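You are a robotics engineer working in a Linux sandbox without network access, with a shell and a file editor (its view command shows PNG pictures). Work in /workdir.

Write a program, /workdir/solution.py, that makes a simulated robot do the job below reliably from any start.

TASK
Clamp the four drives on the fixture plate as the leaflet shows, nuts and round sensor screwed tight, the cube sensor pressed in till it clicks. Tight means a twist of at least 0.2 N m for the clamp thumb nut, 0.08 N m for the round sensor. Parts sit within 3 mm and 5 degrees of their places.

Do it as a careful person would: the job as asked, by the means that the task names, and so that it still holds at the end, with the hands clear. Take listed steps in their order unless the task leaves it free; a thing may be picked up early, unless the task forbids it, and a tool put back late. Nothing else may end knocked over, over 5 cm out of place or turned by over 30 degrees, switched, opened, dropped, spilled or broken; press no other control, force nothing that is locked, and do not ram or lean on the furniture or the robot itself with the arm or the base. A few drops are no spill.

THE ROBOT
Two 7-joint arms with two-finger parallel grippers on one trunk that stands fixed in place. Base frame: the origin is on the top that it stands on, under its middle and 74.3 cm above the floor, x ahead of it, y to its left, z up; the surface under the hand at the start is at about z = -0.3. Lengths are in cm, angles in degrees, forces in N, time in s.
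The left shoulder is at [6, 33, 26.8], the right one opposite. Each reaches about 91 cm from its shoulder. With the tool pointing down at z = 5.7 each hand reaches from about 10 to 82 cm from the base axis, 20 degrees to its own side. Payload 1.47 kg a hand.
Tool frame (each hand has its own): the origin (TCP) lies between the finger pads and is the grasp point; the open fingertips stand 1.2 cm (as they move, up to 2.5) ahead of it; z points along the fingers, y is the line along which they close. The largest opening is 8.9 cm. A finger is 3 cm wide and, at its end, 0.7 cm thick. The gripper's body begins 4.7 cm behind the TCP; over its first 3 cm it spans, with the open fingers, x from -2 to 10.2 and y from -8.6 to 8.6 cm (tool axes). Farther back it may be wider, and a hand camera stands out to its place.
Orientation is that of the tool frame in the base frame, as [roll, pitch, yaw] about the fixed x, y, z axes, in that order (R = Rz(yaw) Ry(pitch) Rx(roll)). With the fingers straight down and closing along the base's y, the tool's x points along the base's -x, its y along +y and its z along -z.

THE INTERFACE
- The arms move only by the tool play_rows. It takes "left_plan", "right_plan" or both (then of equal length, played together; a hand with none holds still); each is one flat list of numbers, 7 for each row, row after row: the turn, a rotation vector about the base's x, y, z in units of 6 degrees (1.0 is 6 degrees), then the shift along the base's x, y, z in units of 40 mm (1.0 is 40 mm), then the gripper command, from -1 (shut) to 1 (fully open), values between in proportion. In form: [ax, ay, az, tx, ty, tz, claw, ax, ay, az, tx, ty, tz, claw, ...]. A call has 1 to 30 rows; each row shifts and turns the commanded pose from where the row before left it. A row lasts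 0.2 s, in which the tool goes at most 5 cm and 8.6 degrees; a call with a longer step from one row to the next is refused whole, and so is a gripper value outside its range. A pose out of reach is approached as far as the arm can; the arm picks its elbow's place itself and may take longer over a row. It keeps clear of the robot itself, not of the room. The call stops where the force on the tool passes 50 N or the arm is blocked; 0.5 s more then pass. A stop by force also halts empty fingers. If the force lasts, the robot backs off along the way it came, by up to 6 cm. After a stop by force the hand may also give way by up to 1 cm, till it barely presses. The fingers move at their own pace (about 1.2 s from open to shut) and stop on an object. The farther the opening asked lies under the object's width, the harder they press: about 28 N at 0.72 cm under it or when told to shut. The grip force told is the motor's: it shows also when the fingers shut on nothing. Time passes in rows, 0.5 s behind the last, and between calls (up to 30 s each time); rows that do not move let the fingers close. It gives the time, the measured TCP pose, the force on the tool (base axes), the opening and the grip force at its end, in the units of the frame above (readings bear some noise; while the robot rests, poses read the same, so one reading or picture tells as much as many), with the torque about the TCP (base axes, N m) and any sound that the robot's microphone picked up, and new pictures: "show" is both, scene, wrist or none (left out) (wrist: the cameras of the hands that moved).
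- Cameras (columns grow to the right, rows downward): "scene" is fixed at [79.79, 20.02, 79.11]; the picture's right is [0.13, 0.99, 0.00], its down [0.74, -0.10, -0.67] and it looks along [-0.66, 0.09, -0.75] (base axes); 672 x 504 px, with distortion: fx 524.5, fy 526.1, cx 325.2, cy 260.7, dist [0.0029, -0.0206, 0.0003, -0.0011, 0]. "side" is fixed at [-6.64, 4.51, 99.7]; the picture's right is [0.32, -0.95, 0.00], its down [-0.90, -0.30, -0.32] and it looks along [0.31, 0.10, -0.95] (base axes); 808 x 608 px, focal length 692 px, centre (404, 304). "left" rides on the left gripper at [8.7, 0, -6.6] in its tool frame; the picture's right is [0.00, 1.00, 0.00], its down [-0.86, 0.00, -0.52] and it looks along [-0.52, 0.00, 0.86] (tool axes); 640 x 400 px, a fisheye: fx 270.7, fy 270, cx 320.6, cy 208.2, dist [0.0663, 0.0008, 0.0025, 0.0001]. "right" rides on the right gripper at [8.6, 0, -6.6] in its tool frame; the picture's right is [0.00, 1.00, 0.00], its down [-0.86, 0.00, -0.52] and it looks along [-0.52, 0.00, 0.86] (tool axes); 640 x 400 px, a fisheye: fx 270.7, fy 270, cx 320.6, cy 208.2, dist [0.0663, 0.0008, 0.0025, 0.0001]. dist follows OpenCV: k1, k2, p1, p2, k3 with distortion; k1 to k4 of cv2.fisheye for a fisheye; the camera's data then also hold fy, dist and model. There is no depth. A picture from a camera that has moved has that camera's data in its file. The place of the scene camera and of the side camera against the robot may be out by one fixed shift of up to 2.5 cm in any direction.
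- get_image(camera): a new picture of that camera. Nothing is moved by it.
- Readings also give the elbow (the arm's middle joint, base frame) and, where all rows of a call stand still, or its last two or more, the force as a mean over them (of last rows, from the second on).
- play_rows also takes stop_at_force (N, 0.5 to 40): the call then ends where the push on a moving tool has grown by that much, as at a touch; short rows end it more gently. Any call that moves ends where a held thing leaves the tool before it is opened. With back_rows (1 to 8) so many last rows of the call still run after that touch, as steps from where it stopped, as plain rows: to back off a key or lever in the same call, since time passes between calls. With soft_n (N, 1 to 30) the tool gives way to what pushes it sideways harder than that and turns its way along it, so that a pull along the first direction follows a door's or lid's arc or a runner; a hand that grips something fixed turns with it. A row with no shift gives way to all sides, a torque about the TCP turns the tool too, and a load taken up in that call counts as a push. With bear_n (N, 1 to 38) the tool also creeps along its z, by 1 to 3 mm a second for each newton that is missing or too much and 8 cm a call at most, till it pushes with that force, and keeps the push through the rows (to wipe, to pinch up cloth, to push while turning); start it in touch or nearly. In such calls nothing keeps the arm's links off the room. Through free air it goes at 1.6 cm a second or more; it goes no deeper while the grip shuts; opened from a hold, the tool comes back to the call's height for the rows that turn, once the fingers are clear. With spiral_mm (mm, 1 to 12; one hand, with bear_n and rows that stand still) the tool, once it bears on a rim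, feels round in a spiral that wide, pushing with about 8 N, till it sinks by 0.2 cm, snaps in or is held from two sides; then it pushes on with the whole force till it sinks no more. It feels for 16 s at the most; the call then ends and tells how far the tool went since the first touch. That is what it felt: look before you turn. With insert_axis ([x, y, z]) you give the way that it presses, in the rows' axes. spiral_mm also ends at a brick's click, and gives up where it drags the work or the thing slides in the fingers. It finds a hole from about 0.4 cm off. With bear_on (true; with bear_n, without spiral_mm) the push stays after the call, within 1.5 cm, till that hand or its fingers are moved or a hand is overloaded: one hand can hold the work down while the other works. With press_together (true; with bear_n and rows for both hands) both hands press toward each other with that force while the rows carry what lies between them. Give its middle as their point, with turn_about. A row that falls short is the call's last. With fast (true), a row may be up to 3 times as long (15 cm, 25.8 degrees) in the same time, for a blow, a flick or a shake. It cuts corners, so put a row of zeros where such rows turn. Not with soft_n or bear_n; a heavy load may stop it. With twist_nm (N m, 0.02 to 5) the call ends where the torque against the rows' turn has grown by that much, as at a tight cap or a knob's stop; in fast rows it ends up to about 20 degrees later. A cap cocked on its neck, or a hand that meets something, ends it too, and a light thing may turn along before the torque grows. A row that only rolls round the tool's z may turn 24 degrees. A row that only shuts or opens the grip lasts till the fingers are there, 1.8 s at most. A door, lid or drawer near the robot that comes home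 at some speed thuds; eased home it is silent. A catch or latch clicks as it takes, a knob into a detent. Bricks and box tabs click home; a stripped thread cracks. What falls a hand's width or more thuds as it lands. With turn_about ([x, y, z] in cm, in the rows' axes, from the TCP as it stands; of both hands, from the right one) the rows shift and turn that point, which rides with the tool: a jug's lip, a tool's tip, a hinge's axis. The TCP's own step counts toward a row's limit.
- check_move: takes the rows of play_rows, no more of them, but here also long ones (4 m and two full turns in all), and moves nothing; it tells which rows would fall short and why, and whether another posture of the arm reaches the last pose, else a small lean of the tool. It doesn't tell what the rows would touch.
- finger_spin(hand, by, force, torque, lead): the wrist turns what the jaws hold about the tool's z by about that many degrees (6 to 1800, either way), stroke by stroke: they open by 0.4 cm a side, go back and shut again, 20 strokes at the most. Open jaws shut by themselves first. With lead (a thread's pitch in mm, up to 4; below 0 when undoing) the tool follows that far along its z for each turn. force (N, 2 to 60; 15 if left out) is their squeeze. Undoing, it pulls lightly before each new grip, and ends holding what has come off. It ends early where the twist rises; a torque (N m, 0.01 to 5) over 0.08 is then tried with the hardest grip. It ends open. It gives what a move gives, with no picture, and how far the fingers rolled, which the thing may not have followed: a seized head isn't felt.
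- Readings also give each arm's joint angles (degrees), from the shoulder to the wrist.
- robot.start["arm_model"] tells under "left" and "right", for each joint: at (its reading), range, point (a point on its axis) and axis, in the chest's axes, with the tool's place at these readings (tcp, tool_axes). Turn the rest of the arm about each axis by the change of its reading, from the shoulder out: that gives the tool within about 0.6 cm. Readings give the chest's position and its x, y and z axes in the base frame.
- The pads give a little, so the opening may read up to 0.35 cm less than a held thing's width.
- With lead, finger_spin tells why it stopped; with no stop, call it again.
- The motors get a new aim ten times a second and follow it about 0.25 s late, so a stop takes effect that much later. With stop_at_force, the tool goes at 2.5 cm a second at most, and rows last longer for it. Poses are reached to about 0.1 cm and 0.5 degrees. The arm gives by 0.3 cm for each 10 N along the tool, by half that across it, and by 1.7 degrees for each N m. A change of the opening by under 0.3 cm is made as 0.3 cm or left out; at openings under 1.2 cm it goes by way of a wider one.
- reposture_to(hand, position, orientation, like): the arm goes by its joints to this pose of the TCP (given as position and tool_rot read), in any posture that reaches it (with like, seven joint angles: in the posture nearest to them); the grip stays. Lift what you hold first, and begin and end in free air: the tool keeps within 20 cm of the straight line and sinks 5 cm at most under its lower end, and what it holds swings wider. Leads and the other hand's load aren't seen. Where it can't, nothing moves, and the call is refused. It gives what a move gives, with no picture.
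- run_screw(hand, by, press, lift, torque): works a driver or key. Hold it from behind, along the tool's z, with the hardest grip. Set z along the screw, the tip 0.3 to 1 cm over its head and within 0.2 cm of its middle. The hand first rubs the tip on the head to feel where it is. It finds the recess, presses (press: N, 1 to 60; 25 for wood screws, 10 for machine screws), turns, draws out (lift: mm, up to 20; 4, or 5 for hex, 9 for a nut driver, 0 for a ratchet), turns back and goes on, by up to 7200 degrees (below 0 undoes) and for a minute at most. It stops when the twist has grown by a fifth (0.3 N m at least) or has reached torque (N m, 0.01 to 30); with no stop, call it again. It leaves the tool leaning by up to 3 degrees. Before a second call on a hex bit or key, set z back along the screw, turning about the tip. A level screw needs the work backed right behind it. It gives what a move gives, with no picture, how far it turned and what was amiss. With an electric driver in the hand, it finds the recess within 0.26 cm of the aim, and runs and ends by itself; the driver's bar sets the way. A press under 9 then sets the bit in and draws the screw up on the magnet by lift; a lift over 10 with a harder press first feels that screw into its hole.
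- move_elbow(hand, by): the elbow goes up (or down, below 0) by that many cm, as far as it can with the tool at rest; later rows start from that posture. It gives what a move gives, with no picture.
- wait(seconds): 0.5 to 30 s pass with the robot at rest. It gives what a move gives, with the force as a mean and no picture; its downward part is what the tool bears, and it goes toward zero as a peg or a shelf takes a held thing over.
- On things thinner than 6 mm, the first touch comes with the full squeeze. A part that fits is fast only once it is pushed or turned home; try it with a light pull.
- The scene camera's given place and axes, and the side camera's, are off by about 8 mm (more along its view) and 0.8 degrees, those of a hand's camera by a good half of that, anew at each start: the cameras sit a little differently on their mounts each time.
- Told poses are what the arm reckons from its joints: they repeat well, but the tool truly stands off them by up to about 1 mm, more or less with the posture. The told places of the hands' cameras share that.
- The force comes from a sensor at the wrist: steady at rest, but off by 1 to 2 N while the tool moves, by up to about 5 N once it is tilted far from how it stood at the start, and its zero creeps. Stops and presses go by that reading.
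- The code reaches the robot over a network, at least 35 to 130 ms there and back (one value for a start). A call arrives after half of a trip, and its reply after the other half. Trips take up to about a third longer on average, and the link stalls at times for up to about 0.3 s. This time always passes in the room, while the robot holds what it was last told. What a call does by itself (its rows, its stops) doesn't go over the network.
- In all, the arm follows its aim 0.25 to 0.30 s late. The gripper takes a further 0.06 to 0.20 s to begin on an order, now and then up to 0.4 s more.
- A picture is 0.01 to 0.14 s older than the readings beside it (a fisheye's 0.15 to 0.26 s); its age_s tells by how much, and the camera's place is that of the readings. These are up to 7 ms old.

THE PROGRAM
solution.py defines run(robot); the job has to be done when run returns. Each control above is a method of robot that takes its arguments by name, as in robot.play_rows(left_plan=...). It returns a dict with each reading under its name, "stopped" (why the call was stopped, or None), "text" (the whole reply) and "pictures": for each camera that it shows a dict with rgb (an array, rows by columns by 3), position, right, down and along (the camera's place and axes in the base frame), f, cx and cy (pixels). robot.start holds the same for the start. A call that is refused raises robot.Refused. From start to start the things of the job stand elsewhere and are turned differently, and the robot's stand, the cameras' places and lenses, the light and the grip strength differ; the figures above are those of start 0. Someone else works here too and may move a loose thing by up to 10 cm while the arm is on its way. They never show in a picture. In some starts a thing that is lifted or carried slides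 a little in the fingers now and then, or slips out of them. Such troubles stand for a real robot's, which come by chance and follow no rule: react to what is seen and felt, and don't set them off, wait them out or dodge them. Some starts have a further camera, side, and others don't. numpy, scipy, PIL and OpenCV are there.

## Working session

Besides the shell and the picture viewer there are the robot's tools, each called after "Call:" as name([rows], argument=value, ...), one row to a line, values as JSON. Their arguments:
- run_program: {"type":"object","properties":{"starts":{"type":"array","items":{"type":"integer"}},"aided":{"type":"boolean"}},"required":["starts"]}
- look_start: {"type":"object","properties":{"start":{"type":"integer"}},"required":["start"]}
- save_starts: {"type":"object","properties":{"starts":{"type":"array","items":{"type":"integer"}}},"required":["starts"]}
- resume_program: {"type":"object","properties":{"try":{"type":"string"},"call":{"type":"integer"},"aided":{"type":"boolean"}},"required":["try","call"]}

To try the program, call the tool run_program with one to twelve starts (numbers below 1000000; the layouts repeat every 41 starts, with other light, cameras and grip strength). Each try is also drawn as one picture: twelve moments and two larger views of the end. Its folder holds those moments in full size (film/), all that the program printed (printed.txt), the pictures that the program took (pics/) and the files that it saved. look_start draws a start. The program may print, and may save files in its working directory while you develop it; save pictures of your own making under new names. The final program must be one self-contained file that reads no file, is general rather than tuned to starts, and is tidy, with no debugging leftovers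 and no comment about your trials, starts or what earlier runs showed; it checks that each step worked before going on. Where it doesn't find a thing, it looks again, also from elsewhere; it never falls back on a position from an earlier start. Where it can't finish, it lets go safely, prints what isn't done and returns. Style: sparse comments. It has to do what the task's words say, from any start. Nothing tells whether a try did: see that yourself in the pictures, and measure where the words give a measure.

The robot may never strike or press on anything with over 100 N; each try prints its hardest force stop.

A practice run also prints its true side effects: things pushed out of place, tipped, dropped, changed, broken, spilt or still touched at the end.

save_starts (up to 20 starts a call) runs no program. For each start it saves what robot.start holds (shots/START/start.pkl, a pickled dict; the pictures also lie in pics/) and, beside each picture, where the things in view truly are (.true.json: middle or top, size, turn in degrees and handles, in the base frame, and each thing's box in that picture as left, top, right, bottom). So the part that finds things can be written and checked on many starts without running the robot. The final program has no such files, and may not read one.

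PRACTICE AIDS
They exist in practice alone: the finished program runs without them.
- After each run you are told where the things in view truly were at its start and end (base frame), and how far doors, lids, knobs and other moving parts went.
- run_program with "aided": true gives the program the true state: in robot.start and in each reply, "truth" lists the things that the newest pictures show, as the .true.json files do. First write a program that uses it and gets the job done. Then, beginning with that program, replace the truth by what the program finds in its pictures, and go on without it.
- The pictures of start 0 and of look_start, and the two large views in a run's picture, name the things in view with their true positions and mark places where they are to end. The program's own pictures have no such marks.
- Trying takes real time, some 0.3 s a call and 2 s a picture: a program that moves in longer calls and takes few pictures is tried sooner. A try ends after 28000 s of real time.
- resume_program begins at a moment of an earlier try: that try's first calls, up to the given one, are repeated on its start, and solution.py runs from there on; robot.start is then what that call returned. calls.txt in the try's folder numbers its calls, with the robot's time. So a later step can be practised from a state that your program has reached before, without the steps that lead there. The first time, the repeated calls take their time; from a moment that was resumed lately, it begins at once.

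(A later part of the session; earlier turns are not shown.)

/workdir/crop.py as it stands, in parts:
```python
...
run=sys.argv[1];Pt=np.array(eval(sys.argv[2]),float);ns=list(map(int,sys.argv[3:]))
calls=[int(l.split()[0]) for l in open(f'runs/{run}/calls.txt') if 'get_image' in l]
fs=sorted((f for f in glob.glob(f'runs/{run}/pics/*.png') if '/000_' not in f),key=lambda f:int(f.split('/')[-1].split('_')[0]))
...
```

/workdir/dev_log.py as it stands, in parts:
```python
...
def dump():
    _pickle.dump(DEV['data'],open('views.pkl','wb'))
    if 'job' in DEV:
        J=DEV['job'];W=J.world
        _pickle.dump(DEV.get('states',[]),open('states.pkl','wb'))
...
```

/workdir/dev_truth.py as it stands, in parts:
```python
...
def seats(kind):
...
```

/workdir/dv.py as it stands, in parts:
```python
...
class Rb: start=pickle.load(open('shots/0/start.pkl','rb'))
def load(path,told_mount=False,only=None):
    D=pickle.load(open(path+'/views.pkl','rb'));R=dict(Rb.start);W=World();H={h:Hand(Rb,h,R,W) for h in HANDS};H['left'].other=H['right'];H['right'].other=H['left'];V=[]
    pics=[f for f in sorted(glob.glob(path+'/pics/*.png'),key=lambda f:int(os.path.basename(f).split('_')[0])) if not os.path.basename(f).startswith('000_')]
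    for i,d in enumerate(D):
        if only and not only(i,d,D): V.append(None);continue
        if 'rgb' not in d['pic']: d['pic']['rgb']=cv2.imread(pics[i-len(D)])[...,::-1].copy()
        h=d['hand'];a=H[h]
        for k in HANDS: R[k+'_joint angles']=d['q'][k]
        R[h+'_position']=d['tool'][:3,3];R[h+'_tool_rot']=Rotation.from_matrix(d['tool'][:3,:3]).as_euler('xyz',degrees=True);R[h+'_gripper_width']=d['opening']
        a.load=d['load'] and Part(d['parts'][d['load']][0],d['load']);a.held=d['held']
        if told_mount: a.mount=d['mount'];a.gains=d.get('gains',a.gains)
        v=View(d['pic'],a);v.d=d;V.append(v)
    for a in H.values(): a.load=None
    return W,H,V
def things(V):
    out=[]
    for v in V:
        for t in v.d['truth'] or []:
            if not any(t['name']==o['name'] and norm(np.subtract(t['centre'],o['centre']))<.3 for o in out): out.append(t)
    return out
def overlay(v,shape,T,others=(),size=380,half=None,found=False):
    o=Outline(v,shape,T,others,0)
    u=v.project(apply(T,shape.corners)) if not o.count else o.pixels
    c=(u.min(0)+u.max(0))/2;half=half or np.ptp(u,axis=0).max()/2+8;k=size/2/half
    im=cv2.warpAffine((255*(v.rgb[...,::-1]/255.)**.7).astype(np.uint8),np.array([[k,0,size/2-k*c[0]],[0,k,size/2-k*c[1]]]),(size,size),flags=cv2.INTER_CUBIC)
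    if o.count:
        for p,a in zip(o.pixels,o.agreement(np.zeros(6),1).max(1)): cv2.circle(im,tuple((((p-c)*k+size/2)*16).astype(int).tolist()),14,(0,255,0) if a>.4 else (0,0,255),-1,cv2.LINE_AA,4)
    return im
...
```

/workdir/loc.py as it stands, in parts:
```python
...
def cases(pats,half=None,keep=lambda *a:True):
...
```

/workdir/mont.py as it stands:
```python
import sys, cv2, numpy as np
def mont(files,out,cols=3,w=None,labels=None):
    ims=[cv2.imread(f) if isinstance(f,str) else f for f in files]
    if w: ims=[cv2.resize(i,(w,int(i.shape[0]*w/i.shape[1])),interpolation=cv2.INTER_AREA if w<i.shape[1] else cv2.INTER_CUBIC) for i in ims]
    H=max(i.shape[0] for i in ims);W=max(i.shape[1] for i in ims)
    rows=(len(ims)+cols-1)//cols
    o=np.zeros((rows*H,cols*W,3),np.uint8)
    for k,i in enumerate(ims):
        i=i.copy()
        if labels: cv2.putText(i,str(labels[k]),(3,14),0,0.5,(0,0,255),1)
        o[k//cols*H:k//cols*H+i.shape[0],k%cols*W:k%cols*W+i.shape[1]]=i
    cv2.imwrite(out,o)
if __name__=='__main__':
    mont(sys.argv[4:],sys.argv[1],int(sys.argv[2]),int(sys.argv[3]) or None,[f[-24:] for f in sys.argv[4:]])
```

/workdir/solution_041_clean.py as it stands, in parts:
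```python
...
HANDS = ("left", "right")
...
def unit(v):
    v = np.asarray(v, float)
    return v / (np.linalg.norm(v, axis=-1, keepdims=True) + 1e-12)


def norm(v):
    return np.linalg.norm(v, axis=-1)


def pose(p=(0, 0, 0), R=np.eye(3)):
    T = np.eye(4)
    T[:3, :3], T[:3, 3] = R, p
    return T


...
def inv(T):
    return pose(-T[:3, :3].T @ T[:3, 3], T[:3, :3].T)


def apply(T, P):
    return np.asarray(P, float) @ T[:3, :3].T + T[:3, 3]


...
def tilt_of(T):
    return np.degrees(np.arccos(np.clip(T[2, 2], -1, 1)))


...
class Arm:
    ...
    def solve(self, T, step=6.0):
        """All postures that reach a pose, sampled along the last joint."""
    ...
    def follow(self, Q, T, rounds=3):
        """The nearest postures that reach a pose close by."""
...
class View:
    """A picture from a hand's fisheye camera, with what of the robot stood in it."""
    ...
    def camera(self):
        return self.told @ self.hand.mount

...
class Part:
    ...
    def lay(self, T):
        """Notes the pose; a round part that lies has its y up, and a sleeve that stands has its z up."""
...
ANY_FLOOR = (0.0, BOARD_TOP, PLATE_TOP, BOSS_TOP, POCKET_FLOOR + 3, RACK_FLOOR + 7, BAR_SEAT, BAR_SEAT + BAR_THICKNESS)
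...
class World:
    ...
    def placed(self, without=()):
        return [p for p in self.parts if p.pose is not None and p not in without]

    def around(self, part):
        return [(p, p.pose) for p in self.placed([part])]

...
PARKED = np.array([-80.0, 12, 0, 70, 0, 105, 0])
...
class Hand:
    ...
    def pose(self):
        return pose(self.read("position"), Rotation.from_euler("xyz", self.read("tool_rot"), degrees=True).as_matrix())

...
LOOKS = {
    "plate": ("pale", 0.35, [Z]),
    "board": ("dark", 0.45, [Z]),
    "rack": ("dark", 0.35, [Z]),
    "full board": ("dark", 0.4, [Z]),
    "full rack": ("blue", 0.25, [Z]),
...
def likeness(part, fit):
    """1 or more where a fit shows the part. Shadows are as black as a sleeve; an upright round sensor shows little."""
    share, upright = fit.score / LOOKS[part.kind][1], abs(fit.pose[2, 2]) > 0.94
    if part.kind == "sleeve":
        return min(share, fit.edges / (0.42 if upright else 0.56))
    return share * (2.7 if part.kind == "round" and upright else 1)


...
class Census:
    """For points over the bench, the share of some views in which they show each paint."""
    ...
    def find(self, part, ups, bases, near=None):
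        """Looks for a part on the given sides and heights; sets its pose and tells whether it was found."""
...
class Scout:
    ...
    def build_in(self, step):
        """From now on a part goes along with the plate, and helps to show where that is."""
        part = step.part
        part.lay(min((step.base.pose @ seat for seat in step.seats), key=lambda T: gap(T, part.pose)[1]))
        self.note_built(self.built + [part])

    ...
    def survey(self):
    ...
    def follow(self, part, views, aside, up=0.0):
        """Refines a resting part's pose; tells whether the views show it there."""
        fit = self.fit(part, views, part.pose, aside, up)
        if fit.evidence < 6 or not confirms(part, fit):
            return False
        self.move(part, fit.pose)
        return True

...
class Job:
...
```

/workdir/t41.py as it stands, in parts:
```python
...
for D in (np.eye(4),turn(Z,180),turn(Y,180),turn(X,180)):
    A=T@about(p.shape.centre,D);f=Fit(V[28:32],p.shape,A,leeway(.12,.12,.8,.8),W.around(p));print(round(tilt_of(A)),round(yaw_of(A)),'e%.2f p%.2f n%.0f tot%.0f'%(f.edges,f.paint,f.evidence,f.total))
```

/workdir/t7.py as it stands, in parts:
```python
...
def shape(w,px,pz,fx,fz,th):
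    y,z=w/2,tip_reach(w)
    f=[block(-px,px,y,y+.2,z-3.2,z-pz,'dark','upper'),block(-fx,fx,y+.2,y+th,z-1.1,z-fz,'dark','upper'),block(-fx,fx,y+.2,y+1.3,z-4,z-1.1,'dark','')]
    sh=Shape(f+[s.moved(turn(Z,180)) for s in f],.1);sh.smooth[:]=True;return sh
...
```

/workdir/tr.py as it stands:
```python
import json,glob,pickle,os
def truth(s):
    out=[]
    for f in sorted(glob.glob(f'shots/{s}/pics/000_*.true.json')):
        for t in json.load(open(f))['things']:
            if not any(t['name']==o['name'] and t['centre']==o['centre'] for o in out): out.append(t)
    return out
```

```bash
cd /workdir && cat src/d_vision.py src/f_world.py
```

```text
from c_shapes import *  #dev


# ---------------------------------------------------------------- pictures

BENCH_COLOUR = np.array([110.0, 135.0, 155.0])


def paint_masks(rgb):
    """For each paint, the pixels of a white-balanced picture that may show it."""
    r, g, b = np.moveaxis(np.log(rgb + 8), -1, 0)
    warm, cool, light = r - g, b - g, rgb.max(-1)
    grey = (np.abs(warm) < 0.13) & (np.abs(cool) < 0.17) & (cool - warm < 0.19)
    whitish = (warm > -0.09) & (warm < 0.15) & (cool > -0.25) & (cool - warm < 0.1) & (light > 45)
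    dark = (light < 88) & (np.abs(warm) < 0.25) & (np.abs(cool) < 0.2) & ((cool - warm < 0.22) | (light < 50))
    return {
        "bench": (warm < -0.07) & (cool > 0.03) & (cool < 0.27) & (cool - warm > 0.17) & (light > 55),
        "pale": grey & (light > 75),
        "cream": np.float16(whitish * np.where(warm - 2 * cool > 0.03, 1, 0.4)),
        "label": (np.abs(warm) < 0.2) & (np.abs(cool) < 0.25),
        "dark": dark,
        "black": np.float16(dark * np.where(light < 52, 1, 0.6)),
        "red": (warm > 0.33) & (cool > -0.4) & (cool < 0.25),
        "maroon": (warm > 0.08) & (cool > -0.2) & (cool < warm + 0.07) & (cool < 0.35) & (light > 38),
        "olive": (warm > -0.2) & (warm < 0.42) & (cool < -0.08) & (light > 30),
        "brass": (warm > -0.06) & (warm < 0.42) & (cool < np.where(light > 200, -0.15, -0.33)) & (light > 35),
        "green": (warm < -0.2) & (cool < -0.12) & (light > 35),
        "blue": (cool > 0.3) & (warm < 0.02) & (light > 45),
        "purple": (warm > 0.1) & (cool > 0.18) & (cool > 0.8 * warm) & (light > 38),
    }


class View:
    """A picture from a hand's fisheye camera, with what of the robot stood in it."""

    def __init__(self, picture, hand):
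        self.hand, self.rgb = hand, picture["rgb"]
        axes = Rotation.from_matrix(np.c_[picture["right"], picture["down"], picture["along"]]).as_matrix()
        self.told = pose(picture["position"], axes)
        self.focal = np.array([picture["f"], picture["fy"]])
        self.middle = np.array([picture["cx"], picture["cy"]]) - 0.5
        self.bend = np.r_[1, picture["dist"]][::-1]
        self.tool, self.fingers = hand.pose, finger_solids(hand.opening)
        self.load = hand.load and (hand.load, hand.pose @ hand.held)
        self.spheres = []
        for side in (hand, hand.other):
            C, r, link = side.arm.spheres(side.joints)
            self.spheres += list(np.c_[C[0], r][(link < 5) | (side is not hand)])
            self.spheres += list(beads(C[0, 0], C[0, 0] - 24 * Z, 5.5, 5))

    @property
    def camera(self):
        return self.told @ self.hand.mount

    @property
    def eye(self):
        return self.camera[:3, 3]

    def image(self):
        burnt = np.clip((self.rgb.min(-1, keepdims=True) - 215.0) / 30, 0, 1)
        gains = self.hand.gains + burnt * (self.hand.gains.mean() - self.hand.gains)
        return cv2.GaussianBlur(np.float32(self.rgb * gains), (0, 0), 0.6)

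    def masks(self):
        return paint_masks(self.image)

    def project(self, P):
        L = apply(inv(self.camera), P)
        aside = np.hypot(L[..., 0], L[..., 1]) + 1e-12
        angle = np.arctan2(aside, L[..., 2])
        return L[..., :2] * (angle * np.polyval(self.bend, angle ** 2) / aside)[..., None] * self.focal + self.middle

    def rays(self, pixels):
        """Sight lines in the camera's axes."""
        v = (pixels - self.middle) / self.focal
        angle = radius = norm(v) + 1e-12
        for _ in range(15):
            angle = radius / np.polyval(self.bend, angle ** 2)
        return np.c_[v * (np.sin(angle) / radius)[:, None], np.cos(angle)]

    def frames(self, pixels):
        within = (pixels > 2) & (pixels < np.array(self.rgb.shape[1::-1]) - 3)
        return within.all(-1) & (norm(pixels - self.middle) < 305)

    def index(self, pixels):
        column, row = np.moveaxis(np.clip(pixels + 0.5, 0, np.array(self.rgb.shape[1::-1]) - 1).astype(int), -1, 0)
        return row, column

    def lookup(self, mask, pixels):
        return mask[self.index(pixels)]

    def sees(self, P, others=(), margin=0.0):
        """Which points lie in the picture, hidden neither by the robot nor by the given (part, pose) pairs."""
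        seen, eye, back = self.frames(self.project(P)), self.eye, inv(self.tool)
        for solid in self.fingers:
            seen[seen] = ~solid.hides(apply(back, P[seen]), apply(back, eye), margin)
        sight, spheres = P[seen] - eye, np.array(self.spheres)
        ahead = unit(sight) @ (spheres[:, :3] - eye).T
        seen[seen] = ~((ahead > 0) & (ahead < norm(sight)[:, None])
                       & (norm(spheres[:, :3] - eye) ** 2 - ahead ** 2 < spheres[:, 3] ** 2)).any(1)
        for part, T in others:
            seen[seen] = ~part.shape.hides(apply(inv(T), P[seen]), apply(inv(T), eye))
        return seen

    def open_area(self):
        """The pixels that show the room rather than the robot."""
        rows, columns = self.rgb.shape[:2]
        pixels = np.stack(np.meshgrid(np.arange(1.5, columns, 4), np.arange(1.5, rows, 4)), -1)
        area = self.frames(pixels)
        area[area] = self.sees(apply(self.camera, 80 * self.rays(pixels[area])), [self.load] if self.load else [], 0.5)
        return np.kron(area, np.ones((4, 4), bool))

    def shows(self, paints, pixels):
        """1 where a pixel shows its paint, 0 where it does not, NaN for paints that mirror or vanish."""
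        shown = np.full(len(pixels), np.nan)
        for paint in set(paints) & set(self.masks):
            shown[paints == paint] = self.lookup(self.masks[paint], pixels[paints == paint])
        # Glare can burn these two white.
        shown[np.isin(paints, ("brass", "cream")) & (shown < 1) & (self.lookup(self.rgb, pixels).min(-1) > 225)] = 0.8
        return shown


# ---------------------------------------------------------------- fitting a shape to pictures

class Outline:
    """The edges of a shape that a view shows, and the picture's edges found across each of them."""

    def __init__(self, view, shape, T, others, reach):
        eye = apply(inv(T), view.eye)
        sight = unit(eye - shape.points)
        f1, f2 = (sight * shape.n1).sum(1), (sight * shape.n2).sum(1)
        rim = f1 * f2 < 0
        seen = rim | ((np.minimum(f1, f2) > 0.1) & ~shape.smooth)
        # Bright metal mirrors the bench along its lower edges.
        seen &= (shape.paints != "pale") | (f2 > 0)
        lifted = shape.points + 0.02 * unit(shape.n1 + shape.n2)
        seen[seen] = view.sees(apply(T, lifted[seen]), others)
        seen[seen] = ~shape.hides(lifted[seen], eye)
        self.count = seen.sum()
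        if not self.count:
            return
        P, centre, rim = apply(T, shape.points[seen]), apply(T, shape.centre), rim[seen]
        sheen = ((np.maximum(f1, f2) < 0.25) & ~shape.smooth)[seen, None]
        self.pixels = pixels = view.project(P)
        slopes = np.stack([view.project(P + 0.01 * axis) - pixels for axis in (X, Y, Z)], -1) / 0.01
        along = np.einsum("nij,nj->ni", slopes, shape.steps[seen] @ T[:3, :3].T)
        across = unit(along)[:, ::-1] * [1, -1]
        rate = np.einsum("ni,nij->nj", across, slopes)
        outward = np.sign((rate * ((shape.n1 + shape.n2)[seen] @ T[:3, :3].T)).sum(1, keepdims=True))
        self.across = across = across * outward
        self.rates = np.c_[rate, np.cross(P - centre, rate)] * outward
        self.weights = (np.minimum(norm(along), 4) / 4 * np.where(rim, 1, 0.5)
                        * np.where(shape.paints[seen] == "steel", 0.5, 1))

        span = int(np.clip(reach * norm(rate).max() + 4, 5, 45))
        spots = pixels[:, None] + np.arange(-span, span + 0.1, 0.5)[:, None] * across[:, None]
        colours = np.mean([cv2.remap(view.image, np.float32(spots + side * unit(along)[:, None]), None, cv2.INTER_CUBIC,
                                     borderMode=cv2.BORDER_REPLICATE) for side in (-1, 0, 1)], 0)
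        step = norm(colours[:, 4:] - colours[:, :-4])
        before, here, after = step[:, :-2], step[:, 1:-1], step[:, 2:]
        contrast = np.where((here > before) & (here >= after), here / (norm(colours[:, 3:-3]) + 60), 0)
        best = np.argsort(-contrast, 1)[:, :3 + span // 3]
        before, here, after, contrast = (np.take_along_axis(a, best, 1) for a in (before, here, after, contrast))
        peak = np.clip((after - before) / (4 * here - 2 * before - 2 * after + 1e-6), -1, 1)
        self.offsets = (best + 3 + peak) / 2 - span
        inside = pixels[:, None] + (self.offsets - 1.6)[..., None] * across[:, None]
        wrong = view.shows(np.repeat(shape.paints[seen], best.shape[1]), inside.reshape(-1, 2)).reshape(best.shape) == 0
        self.trust = (contrast ** 2 / (contrast ** 2 + 0.07 ** 2) * np.where(wrong & ~sheen, 0.35, 1)
                      * (0.7 + np.minimum(contrast, 0.3)))

    def agreement(self, x, blur):
        return self.trust * np.exp(-0.5 * ((self.offsets - (self.rates @ x)[:, None]) / blur) ** 2)

    def votes(self, moves, blur):
        """How well the edges agree after each of many small moves."""
        grid = np.arange(-46, 47)
        table = (self.trust[..., None] * np.exp(-0.5 * ((self.offsets[..., None] - grid) / blur) ** 2)).max(1)
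        index = np.clip(np.float32(self.rates) @ np.float32(moves.T) + 46.5, 0, 92).astype(np.intp)
        return self.weights @ np.take_along_axis(table, index, 1)


class Fit:
    """A shape's pose refined on pictures. `spread` has the expected errors as columns of shift and turn."""

    def __init__(self, views, shape, T, spread, others=()):
        self.pose = T
        self.edges = self.firmness = self.paint = self.evidence = self.total = 0.0
        sizes = norm(spread[:3].T) + norm(spread[3:].T) * shape.half.max()
        used = np.zeros(len(sizes))
        stages = (2.5 * sizes.max(), (2.5, 2, 1.5)), (0.1, (2, 1.4, 1, 1)), (0, (1, 0.7, 0.7))
        for stage, (reach, blurs) in enumerate(stages):
            outlines = [o for o in (Outline(v, shape, self.pose, others, reach) for v in views) if o.count]
            if not outlines:
                return
            u = np.zeros(len(sizes))
            if stage == 0:
                tries = np.random.default_rng(0).normal(0, 1, (1200, len(u))) * np.linspace(0, 1.6, 1200)[:, None]
                tries *= sizes > 0.25 * sizes.max()
                votes = sum(o.votes(tries @ spread.T, 1.8) for o in outlines)
                u = tries[np.argmax(votes * (1 - 0.012 * (tries ** 2).sum(1)))]
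            for blur in np.repeat(blurs, 2):
                H, g = np.eye(len(u)), -used
                for o in outlines:
                    share = o.agreement(spread @ u, blur)
                    share = share / (share.sum(1, keepdims=True) + 0.15) * o.weights[:, None] / blur ** 2
                    J = o.rates @ spread
                    H, g = H + J.T @ (J * share.sum(1, keepdims=True)), g + J.T @ (share * o.offsets).sum(1)
                u = np.linalg.solve(H, g)
            used = used + u
            self.pose = about(apply(self.pose, shape.centre), twist(spread @ u)) @ self.pose
        weights = np.concatenate([o.weights for o in outlines])
        agreement = np.concatenate([o.agreement(spread @ u, 1.0).max(1) for o in outlines])
        self.evidence, self.edges = weights.sum(), weights @ agreement / weights.sum()
        # The few edges that alone fix the pose in some direction count for more.
        J = np.concatenate([o.rates for o in outlines]) * np.sqrt(weights)[:, None]
        J *= np.repeat([1, 1 / shape.half.max()], 3)
        self.firmness = np.average(agreement, weights=(J @ np.linalg.inv(J.T @ J + 300 * np.eye(6)) * J).sum(1))
        right, area = painted(views, shape, self.pose, others)
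        if area.any():
            shares = (right + 0.05 * area + 0.2) / (1.05 * area + 0.7)
            self.paint = np.exp(np.average(np.log(shares), weights=np.sqrt(area)))
        self.total = (self.edges - 0.3) * self.evidence + 0.5 * (right - 0.3 * area).sum()

    @property
    def score(self):
        return self.edges * self.paint


def painted(views, shape, T, others):
    """For each paint, how much of its surface is seen in the right colour, and how much is seen at all."""
    colours = shape.skin_paints
    right, area = np.zeros((2, len(colours)))
    for view in views:
        eye = apply(inv(T), view.eye)
        lifted = shape.skin + 0.02 * shape.skin_normals
        facing = (unit(eye - shape.skin) * shape.skin_normals).sum(1)
        seen = (facing > 0.25) & np.isin(colours, list(view.masks))
        seen[seen] = view.sees(apply(T, lifted[seen]), others)
        seen[seen] = ~shape.hides(lifted[seen], eye)
        area[seen] += facing[seen] ** 2
        right[seen] += facing[seen] ** 2 * view.shows(colours[seen], view.project(apply(T, shape.skin[seen])))
    return np.array([(right[colours == colour].sum(), area[colours == colour].sum()) for colour in set(colours)]).T


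def leeway(aside, up, tilt, yaw, axes=np.eye(3)):
    """A spread for Fit, from cm and degrees."""
    turns = np.radians(np.r_[np.broadcast_to(tilt, 2), yaw])
    return np.kron(np.eye(2), axes) * np.r_[np.broadcast_to(aside, 2), up, turns]


# ---------------------------------------------------------------- calibrating the hand cameras

def balance_white(views):
    """Gains that give the bench its usual colour."""
    pixels = np.concatenate([cv2.blur(v.rgb, (5, 5))[v.open_area][::23] for v in views]).astype(float)
    r, g, b = np.log(pixels + 8).T
    bench = (b - r > 0.1) & (b - r < 0.8) & (np.abs(b - g - 0.4 * (b - r)) < 0.1) & (pixels[:, 1] > 75)
    tint = b - r
    counts, bins = np.histogram(tint[bench], np.arange(0.1, 0.8, 0.01))
    counts = ndimage.gaussian_filter1d(counts.astype(float), 2.0)
    peaks = np.flatnonzero((counts == ndimage.maximum_filter1d(counts, 9)) & (counts > 0.2 * counts.max()))
    return BENCH_COLOUR / np.median(pixels[bench & (np.abs(tint - bins[peaks[-1]]) < 0.05)], 0)


def match_views(views):
    """Spots seen in two views: both views' numbers and both sight lines."""
    sift, spots = cv2.SIFT_create(1500, contrastThreshold=0.012, enable_precise_upscale=True), []
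    for view in views:
        mask = cv2.erode(np.uint8(view.open_area), np.ones((17, 17)))
        keys, looks = sift.detectAndCompute(cv2.cvtColor(view.rgb, cv2.COLOR_RGB2GRAY), mask)
        small = np.array([k.size < 8 for k in keys])
        rays, looks = view.rays(np.array([k.pt for k in keys])), np.sqrt(looks / looks.sum(1, keepdims=True))
        spots.append((rays[small], looks[small]))
    matches = []
    for i, j in itertools.combinations(range(len(views)), 2):
        (a, looks_a), (b, looks_b) = spots[i], spots[j]
        planes = unit(np.cross(a @ views[i].told[:3, :3].T, views[j].eye - views[i].eye))
        alike = np.where(np.abs(planes @ views[j].told[:3, :3] @ b.T) < 0.07, looks_a @ looks_b.T, 0)
        best, (second, first) = alike.argmax(1), np.partition(alike, -2, 1)[:, -2:].T
        good = (alike.argmax(0)[best] == np.arange(len(a))) & (first > 0.9) & (1 - first < 0.55 * (1 - second))
        matches += [(i, j, *a[k], *b[best[k]]) for k in np.flatnonzero(good)]
    matches = np.array(matches)
    return matches[:, :2].T.astype(int), np.stack([matches[:, 2:5], matches[:, 5:]])


def adjust_mounts(views, numbers, rays, anchors):
    """Sets each camera's place on its hand so that matched sight lines meet.

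    `anchors` has for each hand a point, in the told and in the true camera's axes.
    """
    hands = list(dict.fromkeys(v.hand for v in views))
    owner, told = np.array([hands.index(v.hand) for v in views]), np.array([v.told for v in views])
    prior = np.array([0.3, 0.3, 0.7, 0.007, 0.007, 0.007] * len(hands) + ([0.04] * 3 + [0.0006] * 3) * len(views))
    x, rows = np.zeros(len(prior)), np.arange(numbers.shape[1])

    def lines(nudge):
        moves = x.reshape(-1, 6)
        C = (told @ [twist(m + nudge) for m in moves[owner] + moves[len(hands):]])[numbers]
        return list(zip(C[..., :3, 3], np.einsum("snij,snj->sni", C[..., :3, :3], rays)))

    def miss(first, second):
        na, nb = np.cross(second[0] - first[0], first[1]), np.cross(second[0] - first[0], second[1])
        return (na * second[1]).sum(1) / np.hypot(norm(na), norm(nb)) * views[0].focal[0]

    for blur in (8, 4, 2, 1, 0.6, 0.4, 0.4, 0.4):
        first, second = lines(0)
        errors, J = miss(first, second), np.zeros((len(rows), len(x)))
        for k, nudge in enumerate(np.eye(6) * 1e-5):
            moved = lines(nudge)
            for view, changed in zip(numbers, (miss(moved[0], second), miss(first, moved[1]))):
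                for slot in (owner[view], len(hands) + view):
                    J[rows, 6 * slot + k] += (changed - errors) / 1e-5
        weights = 1 / (1 + (errors / blur) ** 2) ** 2 / blur ** 2
        H, g = J.T @ (J * weights[:, None]) + np.diag(prior ** -2), J.T @ (weights * errors) + x / prior ** 2
        for hand, (given, seen) in anchors.items():
            own = slice(6 * hands.index(hand), 6 * hands.index(hand) + 6)
            A = np.c_[np.eye(3), np.cross(np.eye(3), seen).T] / 0.015
            H[own, own] += A.T @ A
            g[own] += A.T @ (apply(twist(x[own]), seen) - given) / 0.015
        x -= np.linalg.solve(H, g)
    for hand, move in zip(hands, x.reshape(-1, 6)):
        hand.mount = twist(move)


def calibrate(views):
    """Finds both cameras' colour gains and true places."""
    numbers, rays = match_views(views)
    adjust_mounts(views, numbers, rays, {})
    anchors = {}
    for hand in {v.hand for v in views}:
        own = [v for v in views if v.hand is hand]
        hand.gains = balance_white(own)
        still = copy.copy(own[-1])
        still.rgb, still.fingers = np.mean([v.rgb for v in own], 0), []
        found = Fit([still], pads_shape(hand.opening), still.tool, leeway(0.15, 0.35, 0.1, 0.1, still.tool[:3, :3]))
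        if found.edges > 0.6:
            anchors[hand] = (inv(still.told) @ still.tool)[:3, 3], (inv(still.camera) @ found.pose)[:3, 3]
    adjust_mounts(views, numbers, rays, anchors)
from d_vision import *  #dev


# ---------------------------------------------------------------- what stands where

class Part:
    def __init__(self, kind, name):
        self.kind, self.name, self.shape = kind, name, SHAPES[kind]
        self.pose = self.last_seen = self.slot = None

    def lay(self, T):
        """Notes the pose; a round part that lies has its y up, and a sleeve that stands has its z up."""
        up = T[2, :3]
        if self.shape.is_round and abs(up[2]) < 0.7:
            T = T @ turn(Z, -np.degrees(np.arctan2(up[0], up[1])))
        elif self.kind == "sleeve" and up[2] < 0:
            T = T @ about(self.shape.centre, DOWN)
        self.pose = T
        self.last_seen = self.centre

    @contextlib.contextmanager
    def imagined(self, T):
        here, self.pose = self.pose, T
        yield
        self.pose = here

    @property
    def centre(self):
        return apply(self.pose, self.shape.centre)

    @property
    def top(self):
        return self.pose[2, 3] + self.pose[2, :3] @ self.shape.centre + np.abs(self.pose[2, :3]) @ self.shape.half

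    def distance(self, P):
        local = apply(inv(self.pose), P)
        return np.min([body_distance(local - centre, *body) for centre, *body in self.shape.bodies], 0)


def body_distance(P, half, is_round):
    excess = np.abs(P) - half
    if is_round:
        excess = np.stack([np.hypot(P[..., 0], P[..., 1]) - half[0], excess[..., 2]], -1)
    return norm(np.maximum(excess, 0)) + np.minimum(excess.max(-1), 0)


# The bench is mapped on a grid; rows run along x and columns along y.
CELL = 0.4
GRID = np.stack(np.meshgrid(np.arange(-6, 66, CELL), np.arange(-60, 96, CELL), indexing="ij"), -1)
FLOORS = {"board": BOARD_TOP, "rack": RACK_FLOOR, "plate": PLATE_TOP}
# The heights at which a fallen part can come to lie.
ANY_FLOOR = (0.0, BOARD_TOP, PLATE_TOP, BOSS_TOP, POCKET_FLOOR + 3, RACK_FLOOR + 7, BAR_SEAT, BAR_SEAT + BAR_THICKNESS)
HOLDER_FLOORS = {"sleeve": BOARD_TOP, **dict.fromkeys(DRIVES, RACK_FLOOR)}
CLUTTER_HEIGHT, LEAFLET_DEPTH, LEAFLET_LEAN, LEAFLET_NEAREST = 4.0, 12.0, np.radians(30), 40.0
# How far from the line between the shoulders the arms may swing.
ROAM = 68.0
# The robot's mast and the feet of its arms: pose, half size, round.
ROBOT_BODIES = [(shift(0, 0, 4), (5.6, 5.6, 4.5), True), (shift(-1.8, 0, 9.8), (9.4, 2.8, 1.5), False),
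                (shift(0, 0, 11) @ turn(Y, -15.3) @ shift(z=40), (2.4, 2.4, 40), True),
                (shift(-15, 0, 85), (12, 16, 14), False),
                *((shift(6, y, 11), (5.2, 5.2, 11), True) for y in (-33, 33)),
                *((shift(5, y, 0), (8.5, 6.5, 1.2), False) for y in (-33, 33))]


class World:
    """The known parts, the leaflets, and a map of whatever else stands on the bench."""

    def __init__(self):
        self.parts, self.bumps = [], []
        self.level = -0.5
        self.leaflets = (LEAFLET_NEAREST - GRID[..., 0]) * np.cos(LEAFLET_LEAN)
        self.bench = self.inland = self.clutter = self.bare = None

    def placed(self, without=()):
        return [p for p in self.parts if p.pose is not None and p not in without]

    def around(self, part):
        return [(p, p.pose) for p in self.placed([part])]

    @staticmethod
    def robot_distance(P):
        return np.min([body_distance(apply(inv(T), P), half, r) for T, half, r in ROBOT_BODIES], 0)

    @staticmethod
    def berth_distance(P):
        """To the space round the feet of its arms that the robot keeps the hands out of."""
        return np.hypot(P[..., 0] - 6, np.abs(P[..., 1]) - 33) - np.interp(P[..., 2], (6, 11), (7.6, 6.6))

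    def wall_distance(self, P):
        """To the leaning leaflets, to whatever rises behind them, and to the bounds of the arms' space."""
        feet = P - np.minimum((P[..., 2:] - self.level) * np.tan(LEAFLET_LEAN), LEAFLET_DEPTH) * X
        out = np.hypot(P[..., 0] - 6, np.maximum(np.abs(P[..., 1]) - 33, 0))
        return np.minimum(on_map(self.leaflets, feet), ROAM - out)

    def part_distance(self, P, without=(), within=6.0):
        d = np.full(P.shape[:-1], within)
        for part in self.placed(without):
            close = norm(P - part.centre) < norm(part.shape.half) + within
            if close.any():
                d[close] = np.minimum(d[close], part.distance(P[close]))
        return d

    def distance(self, P, without=(), within=6.0):
        """From points to the nearest thing on the bench; exact only up to `within`."""
        height, d = P[..., 2] - self.level, self.wall_distance(P)
        if self.clutter is None:
            return np.minimum(d, height - STUD_TOP - 1)
        low = height < STUD_TOP + 2 + within
        clutter = np.maximum(on_map(self.clutter, P[low]), height[low] - CLUTTER_HEIGHT)
        d[low] = np.min([d[low], clutter, self.part_distance(P[low], without, within)], 0)
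        return np.min([d] + [p.distance(P) for p in self.placed(without) if p.top > self.level + STUD_TOP + 2], 0)

    def supports(self, part, T):
        """Whether a part in this pose rests on the bench or on another part, and does not run through one."""
        P = apply(T, part.shape.skin)
        holders = ("plate", "rack", "comb", "board") if part.kind in HOLDER_FLOORS else ("plate",)
        if (self.part_distance(P, [p for p in self.parts if p is part or p.kind in holders]) < -0.15).mean() > 0.12:
            return False
        low = P[P[:, 2] < P[:, 2].mean()]
        height = low[:, 2].min() - self.floor(part, T)
        return part.kind == "plate" or abs(height) < 0.4 or height > 0 and self.part_distance(low, [part]).min() < 0.3

    def floor(self, part, T):
        """The height of the bench, or of the flat thing on it, under the middle of a part in this pose."""
        below = apply(T, part.shape.centre) * [1, 1, 0] + (self.level + 0.3) * Z
        floors = [FLOORS.get(p.kind, 0) for p in self.placed([part]) if p.distance(below) < 0]
        return self.level + max(floors, default=0)

    def settled(self, part, T):
        """The pose made level and put on its floor, where it nearly is so already."""
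        shape, up, centre = part.shape, side_up(T), apply(T, part.shape.centre)
        level = about(centre, pose(R=Rotation.align_vectors([Z], [T[:3, :3] @ up])[0].as_matrix())) @ T
        corners = apply(level, shape.corners)
        if norm(corners - apply(T, shape.corners)).max() > 0.2 or shape.is_round and not up[2]:
            return T
        floor = self.floor(part, T)
        drop = floor - corners[:, 2].min()
        return shift(z=drop) @ level if abs(drop) < (0.28 if floor > self.level else 0.4) else level


def on_map(values, P):
    cells = np.moveaxis((P[..., :2] - GRID[0, 0]) / CELL, -1, 0)
    return ndimage.map_coordinates(values, cells, order=1, mode="nearest")
```

```bash
cd /workdir && cat > rp.py <<'E'
from dv import *
import json
# rebuild views of a clean run from its pictures alone
def replay(run):
    path='runs/'+run
    J=Job(Rb);H={h.name:h for h in J.hands};R=J.hands[0].readings
    def cam(p): return pose(p['position'],Rotation.from_matrix(np.c_[p['right'],p['down'],p['along']]).as_matrix())
    M={h:inv(H[h].pose)@cam(Rb.start['pictures'][h]) for h in HANDS}
    calls=[int(l.split()[0]) for l in open(path+'/calls.txt') if 'get_image' in l]
    fs=dict(zip(calls,sorted((f for f in glob.glob(path+'/pics/*.png') if '/000_' not in f),key=lambda f:int(f.split('/')[-1].split('_')[0]))))
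    def view(n,opening=8.88):
        f=fs[n];p=json.load(open(f[:-3]+'json'));p['rgb']=cv2.imread(f)[...,::-1].copy()
        h='left' if 'left' in os.path.basename(f) else 'right';T=cam(p)@inv(M[h]);a=H[h]
        Q=a.arm.solve(T);R[a.other.name+'_joint angles']=PARKED
        R[h+'_joint angles']=Q[np.argmin(np.abs(Q[:,2])+np.abs(Q[:,4]))] if len(Q) else PARKED
        R[h+'_position'],R[h+'_tool_rot'],R[h+'_gripper_width']=T[:3,3],Rotation.from_matrix(T[:3,:3]).as_euler('xyz',degrees=True),opening
        return View(p,a)
    S=J.scout;it=iter(calls)
    S.tour=lambda:[view(next(it)) for _ in range(12)];S.circle=lambda p:[view(next(it)) for _ in range(4)]
    S.survey()
    return J,view
E
cat > t92.py <<'E'
from rp import *
J,view=replay('041_start125');W=J.world;S=J.scout
for p in W.parts: print(p.name,None if p.pose is None else p.centre)
for st in J.steps[:7]:
    st.part.lay(J.plate.pose@st.seats[0]);S.build_in(st)
sl=J.steps[7].part
for ns in ((351,354,357,360),(363,366,369,372),(441,444,447,450)):
    V=[view(n) for n in ns];S.follow(J.plate,V,.25)
    sl.pose=None;c=Census(V,W);r=c.find(sl,LOOKS['sleeve'][2],ANY_FLOOR,np.array([31,9,3.]))
    print(r,c.note[:2],c.note[2] and (c.note[2].edges,c.note[2].paint,apply(c.note[2].pose,sl.shape.centre),tilt_of(c.note[2].pose)))
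    for f in sorted(c.fits,key=lambda f:-f.score)[:6]: print('   e%.2f p%.2f n%.0f'%(f.edges,f.paint,f.evidence),apply(f.pose,sl.shape.centre),f.pose[:3,2],'%.2f'%likeness(sl,f))
pickle.dump([(p.name,p.pose) for p in W.parts],open('/tmp/w125.pkl','wb'))
E
OMP_NUM_THREADS=1 python3 t92.py
```

```text
fixture plate [29.517 23.406  5.276]
round sensor [38.02   9.072  0.534]
first comb [46.308 29.766  1.151]
second comb [47.236 16.603  1.151]
red drive [29.923 39.639  3.751]
yellow drive [30.298 44.826  3.751]
blue drive [29.736 37.046  3.751]
green drive [30.111 42.232  3.751]
first sleeve [30.651  9.981  3.911]
second sleeve [31.035  4.394  3.911]
clamp bar [40.52  30.045  0.453]
first thumb nut [16.434 21.402  0.606]
second thumb nut [39.061  1.462  0.606]
cube sensor [27.211  9.996  1.036]
rack [30.013 40.932  0.851]
board [24.658  6.763 -0.049]
True ([0.53, 0.5, 0.46], [0.6, 0.54, 0.54, 0.54, 0.54]) (np.float64(0.5947705581716787), np.float64(0.9200158697791679), array([28.535, -6.246,  0.319]), np.float64(88.34680254609329))
   e0.62 p0.98 n31 [29.94  25.879  2.188] [ 0.999  0.052 -0.01 ] 1.10
   e0.59 p0.92 n156 [28.537 -6.245  0.326] [-0.999 -0.004  0.047] 1.06
   e0.59 p0.92 n160 [28.528 -6.247  0.315] [-1.    -0.012  0.016] 1.05
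   e0.59 p0.92 n160 [28.527 -6.248  0.311] [-1.    -0.012  0.015] 1.05
   e0.59 p0.92 n160 [28.532 -6.246  0.317] [-1.    -0.011  0.014] 1.05
   e0.59 p0.92 n160 [28.53  -6.247  0.313] [-1.    -0.011  0.015] 1.05
False ([0.54, 0.54, 0.54], [0.44, 0.43, 0.43, 0.42, 0.41]) (np.float64(0.4931293827266109), np.float64(0.8726246326409589), array([34.072,  6.364,  0.793]), np.float64(91.51048704616339))
   e0.50 p0.88 n137 [34.057  6.343  0.765] [ 0.909 -0.417 -0.015] 0.89
   e0.49 p0.88 n141 [34.061  6.344  0.756] [ 0.909 -0.417 -0.014] 0.88
   e0.49 p0.87 n140 [34.057  6.34   0.75 ] [ 0.909 -0.417 -0.008] 0.88
   e0.48 p0.87 n141 [34.064  6.342  0.747] [ 0.91  -0.414 -0.011] 0.86
   e0.47 p0.87 n150 [34.103  6.33   0.951] [ 0.915 -0.383 -0.13 ] 0.84
   e0.38 p0.83 n129 [34.107  6.349  0.668] [ 0.965 -0.262  0.024] 0.68
True ([0.59, 0.47, 0.43], [0.65, 0.61, 0.57, 0.57, 0.57]) (np.float64(0.42997142151114326), np.float64(0.6393037464295384), array([31.822,  5.903,  4.721]), np.float64(9.82161311048884))
   e0.65 p1.00 n46 [30.199 23.248  2.985] [-1.    -0.016  0.011] 1.17
   e0.62 p0.99 n40 [29.925 23.252  2.186] [-1.    -0.02  -0.004] 1.10
   e0.59 p0.97 n52 [28.163 -5.201  1.1  ] [-0.976 -0.186 -0.11 ] 1.05
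   e0.58 p0.98 n52 [28.155 -5.181  1.111] [-0.974 -0.194 -0.114] 1.04
   e0.59 p0.97 n53 [28.153 -5.115  1.148] [0.965 0.219 0.142] 1.05
   e0.59 p0.97 n52 [28.164 -5.216  1.091] [-0.977 -0.182 -0.107] 1.05
```

```bash
cd /workdir && cat > t93.py <<'E'
from rp import *
J,view=replay('041_start125');W=J.world;S=J.scout
for st in J.steps[:7]:
    st.part.lay(J.plate.pose@st.seats[0]);S.build_in(st)
sl=J.steps[7].part;ims=[]
V=[view(n) for n in (363,366,369,372)];S.follow(J.plate,V,.25)
sl.pose=None;c=Census(V,W);r=c.find(sl,LOOKS['sleeve'][2],ANY_FLOOR,np.array([31,9,3.]));T=c.note[2].pose
for ns in ((363,366,369,372),(351,354,357,360)):
    V=[view(n) for n in ns]
    ims+=[overlay(v,sl.shape,T,W.around(sl),320) for v in V]
mont(ims,'v/a.png',4)
E
OMP_NUM_THREADS=1 python3 t93.py
```

```text
(no output)
```

View /workdir/v/a.png

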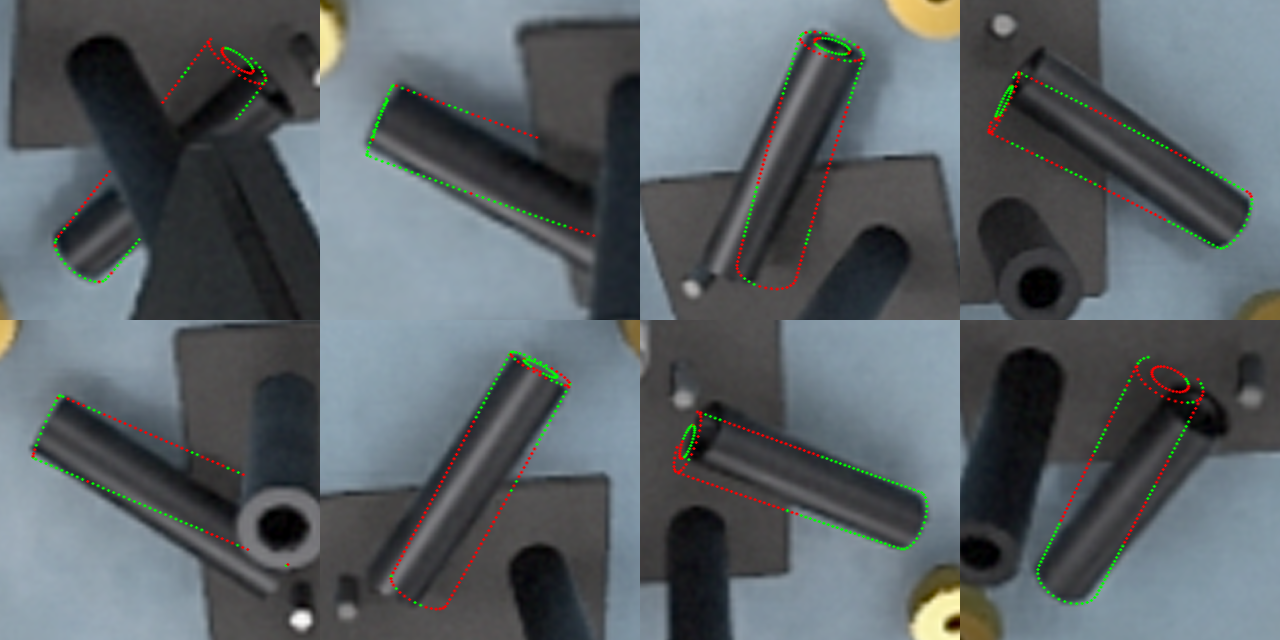

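```bash
cd /workdir && cat t68.py; echo ------; cat t69.py; echo -----; cat loc.py; ls runs/*/views.pkl | wc -l; grep -c "find " runs/0[23456789]*/log.txt | awk -F: '{s+=$2} END{print s}'; df -h /workdir | tail -1
```

```text
from fails import *
for run,s,tag,k,at in pickle.load(open('/tmp/drops.pkl','rb')):
    if not any(a in f'{s}{tag}'.replace(' ','') for a in sys.argv[1:]): continue
    J,W,st,V=case(run,s,tag,k);p=st.part;p.pose=None;V=V[:4];t=true_of(V,st,J)
    c=[x for x in things(V) if TRUE_KINDS.get(x['name'])==p.kind and not any(q.kind==p.kind and norm(q.centre-x['centre'])<1 for q in W.placed())];t=min(c,key=lambda x:norm((x['centre']-at)[:2])) if c else None
    if t and t['tilt']<3 and p.kind in HOLDER_FLOORS and t['centre'][2]<4.5: continue
    t0=time.time();C=Census(V,W);r=C.find(p,LOOKS[p.kind][2],ANY_FLOOR,at);f=C.note[2]
    def d(f): return 'e%.2f f%.2f p%.2f n%.0f L%.1f'%(f.edges,f.firmness,f.paint,f.evidence,likeness(p,f))
    def err(f): return norm(apply(f.pose,p.shape.centre)-t['centre']) if t else 99
    wrong=max((g for g in C.fits if err(g)>2),key=lambda g:likeness(p,g),default=None)
    print(s,p.kind,r,f and (d(f)+' err%.1f tilt%.0f/%s'%(err(f),tilt_of(f.pose),t and t['tilt'])),'| rival',wrong and d(wrong),'%.0fs'%(time.time()-t0),flush=True)
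    if p.kind=='sleeve':
        g=max((g for g in C.fits if err(g)<.5),key=lambda g:likeness(p,g),default=None);print('   true',g and d(g),'| false by edges',[d(g) for g in sorted((g for g in C.fits if err(g)>2),key=lambda g:-(g.edges-.3)*min(g.evidence,150))[:1]])
------
from fails import *
# the whole review after each drop
for i,(run,s,tag,k,at) in enumerate(pickle.load(open('/tmp/drops.pkl','rb'))):
    if i%2!=int(sys.argv[1]) or not any(a in f'{s}{tag}'.replace(' ','') for a in sys.argv[2:]): continue
    origin=state(run,s,tag)[2].part.pose
    J,W,st,V=case(run,s,tag,k);p=st.part;p.pose=None;p.last_seen=at;V=V[:4]
    c=[x for x in things(V) if TRUE_KINDS.get(x['name'])==p.kind]
    seat=st.base.pose@st.seats[0];t0=time.time();before={q:q.centre for q in W.placed()}
    r=J.scout.review(p,V,at,[origin,seat,shift(z=min(st.entry,1))@seat])
    t=r and c and min(c,key=lambda x:norm(x['centre']-p.centre))
    ch=[q.name for q,x in before.items() if q.pose is None or norm(q.centre-x)>.5]
    if ch or not t or norm(t['centre']-p.centre)>.35 or abs(wrap(tilt_of(p.pose)-t['tilt']))>6: print(s,tag,r,t and ((p.centre-t['centre']).round(1),round(tilt_of(p.pose)),t['tilt']),ch,'%.0fs'%(time.time()-t0),flush=True)
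print('end')
-----
from dv import *
import re
def cases(pats,half=None,keep=lambda *a:True):
    "yields path,J,step,views for each circle of a locate"
    P=sorted(p for a in pats for p in glob.glob('runs/'+a))
    for path in P if half is None else P[half::2]:
        if not os.path.exists(path+'/views.pkl'): continue
        D=pickle.load(open(path+'/views.pkl','rb'));n=0;N=[]
        for l in open(path+'/log.txt'):
            m=re.match(r'   #(\d+)',l)
            if m: n=int(m[1])
            if l.startswith('LOCATE '): N.append((n,l[7:-1]))
        for n,name in N:
            I=[i for i,d in enumerate(D) if d['n']>n+2][:4];I=[i for i in I if D[i]['opening']>8.5 and D[i]['tool'][2,3]<24]
            if len(I)<3 or D[I[0]]['tag']!=name or not keep(path,name,I[-1]): continue
            _,H,V=load(path,True,lambda i,d,D:i in I);V=[v for v in V if v]
            J,W,st=state(*path[5:].split('_start'),name)
            for p in W.parts:
                p.pose=V[-1].d['parts'][p.name][1]
                if p.pose is not None: p.lay(p.pose)
            yield path[5:]+':%d'%I[-1],J,st,V
def truth_of(V,p,T=None):
    c=apply(p.pose if T is None else T,p.shape.centre);ts=[t for t in things(V) if TRUE_KINDS.get(t['name'])==p.kind]
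    t=min(ts,key=lambda t:norm(c-t['centre']),default=None)
    return (norm(c-t['centre']),t) if t else (-1,None)
154
1450
/dev/vda        252G  9.2G   72G  12% /
```

```bash
cd /workdir && cat fails.py | head -40; cat > t94.py <<'E'
from loc import *
# list the locate circles in which a sleeve lies
out=[]
for name,J,st,V in cases(['0[234]*_start*'],keep=lambda p,n,i:'sleeve' in n):
    ts=[t for t in things(V) if TRUE_KINDS.get(t['name'])=='sleeve' and not any(q is not st.part and q.kind=='sleeve' and norm(q.centre-t['centre'])<1 for q in J.world.placed())]
    print(name,[(np.round(t['centre'],1).tolist(),t['tilt']) for t in ts])
E
OMP_NUM_THREADS=1 python3 t94.py 2>&1 | cut -c1-90 | paste - - | column -t -s$'\t' | head -60
```

```text
from dv import *
F=[('031',34,'first comb'),('031',34,'first thumb nut'),('031',34,'second thumb nut'),('031',35,'second comb'),('031',36,'second comb'),('031',36,'clamp bar'),('031',37,'first sleeve'),('031',38,'first thumb nut'),('031',39,'clamp bar'),('031',40,'second sleeve'),
('031',43,'first comb'),('031',43,'second thumb nut'),('031',43,'cube sensor'),('031',44,'blue drive'),('031',44,'first sleeve'),('031',44,'second sleeve'),('031',45,'second thumb nut')]
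def case(run,s,tag,which=0):
    """State and the views of the which-th LOCATE in a step."""
    J,W,st=state(run,s,tag);path=f'runs/{run}_start{s}'
    seg=[x for x in open(path+'/log.txt').read().split('\nSTEP ') if x.startswith(tag)][0]
    import re
    blk=re.split('\n(?:  fit|  find|LOCATED|TROUBLE the .* is not to)',seg.split('\nLOCATE ')[1:][which])[0];ns=[int(x) for x in re.findall(r'#(\d+)',blk)]
    _,H,V=load(path,True,lambda k,d,D:ns[0]<=d['n']<=ns[-1]+3);i=max(k for k,v in enumerate(V) if v);V=[v for v in V if v]
    D=pickle.load(open(path+'/views.pkl','rb'));nxt=D[min(i+1,len(D)-1)]['parts']
    for p in W.parts:
        p.pose=None
        if nxt[p.name][1] is not None: p.lay(nxt[p.name][1])
    return J,W,st,V
def true_of(V,st,J):
    c=[t for t in things(V) if TRUE_KINDS.get(t['name'])==st.part.kind and not any(norm(p.centre-t['centre'])<1 for p in J.world.placed([st.part]) if p.kind==st.part.kind)]
    return c[0] if c else None
if __name__=='__main__':
    ims=[]
    for f in F:
        J,W,st,V=case(*f);p=st.part;t=true_of(V,st,J)
        print(f[1:],len(V),t and (t['centre'],t['tilt']),'believed',None if p.pose is None else (p.centre.round(1),round(tilt_of(p.pose))))
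        c=np.array(t['centre']) if t else V[0].eye*[1,1,0]
        v=max(V,key=lambda v:v.sees(c[None])[0]/norm(v.eye-c));u=v.project(c);k=250/2/75
        im=cv2.warpAffine(v.rgb[...,::-1].copy(),np.array([[k,0,125-k*u[0]],[0,k,125-k*u[1]]]),(250,250),flags=cv2.INTER_CUBIC);cv2.putText(im,f'{f[1]} {f[2][-9:]}',(3,14),0,.5,(0,0,255),1);ims.append(im)
    ims+=[ims[0]*0]*(-len(ims)%6);cv2.imwrite('v/a.png',np.vstack([np.hstack(ims[i:i+6]) for i in range(0,len(ims),6)]))bash: column: command not found
```

```bash
cd /workdir && mkdir -p cases && cat > t94.py <<'E'
from loc import *
# collect the locate circles as cases for the finder
seen=[]
for name,J,st,V in cases(['0[234]*_start*'],half=int(sys.argv[1])):
    p=st.part;W=J.world
    ts=[t for t in things(V) if TRUE_KINDS.get(t['name'])==p.kind and not any(q is not p and q.kind==p.kind and norm(q.centre-t['centre'])<1 for q in W.placed())]
    near=np.mean([v.eye+15*unit(v.camera[:3,2]*[1,1,0]) for v in V],0)*[1,1,0]
    t=min(ts,key=lambda t:norm((t['centre']-near)[:2]),default=None)
    key=(name.split(':')[0],t and tuple(np.round(t['centre'])))
    if key in seen: continue
    seen.append(key)
    for v in V: v.hand.robot=None;v.hand.other.robot=None
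    for h in J.hands: h.robot=None
    parts=[(q.kind,q.name,q.pose) for q in W.parts];W.parts=[]
    pickle.dump((W,parts,p.name,V,near,t),open('cases/%s_%s.pkl'%(p.kind,name.replace('_start','-').replace(':','-')),'wb'))
E
(OMP_NUM_THREADS=1 python3 t94.py 0 & OMP_NUM_THREADS=1 python3 t94.py 1; wait) 2>&1 | tail; ls cases | sed 's/_.*//' | sort | uniq -c; du -sh cases
```

```text
     20 bar
     12 blue
     47 comb
     28 cube
     14 green
     38 nut
     17 red
     46 round
     29 sleeve
     15 yellow
2.5G	cases
```

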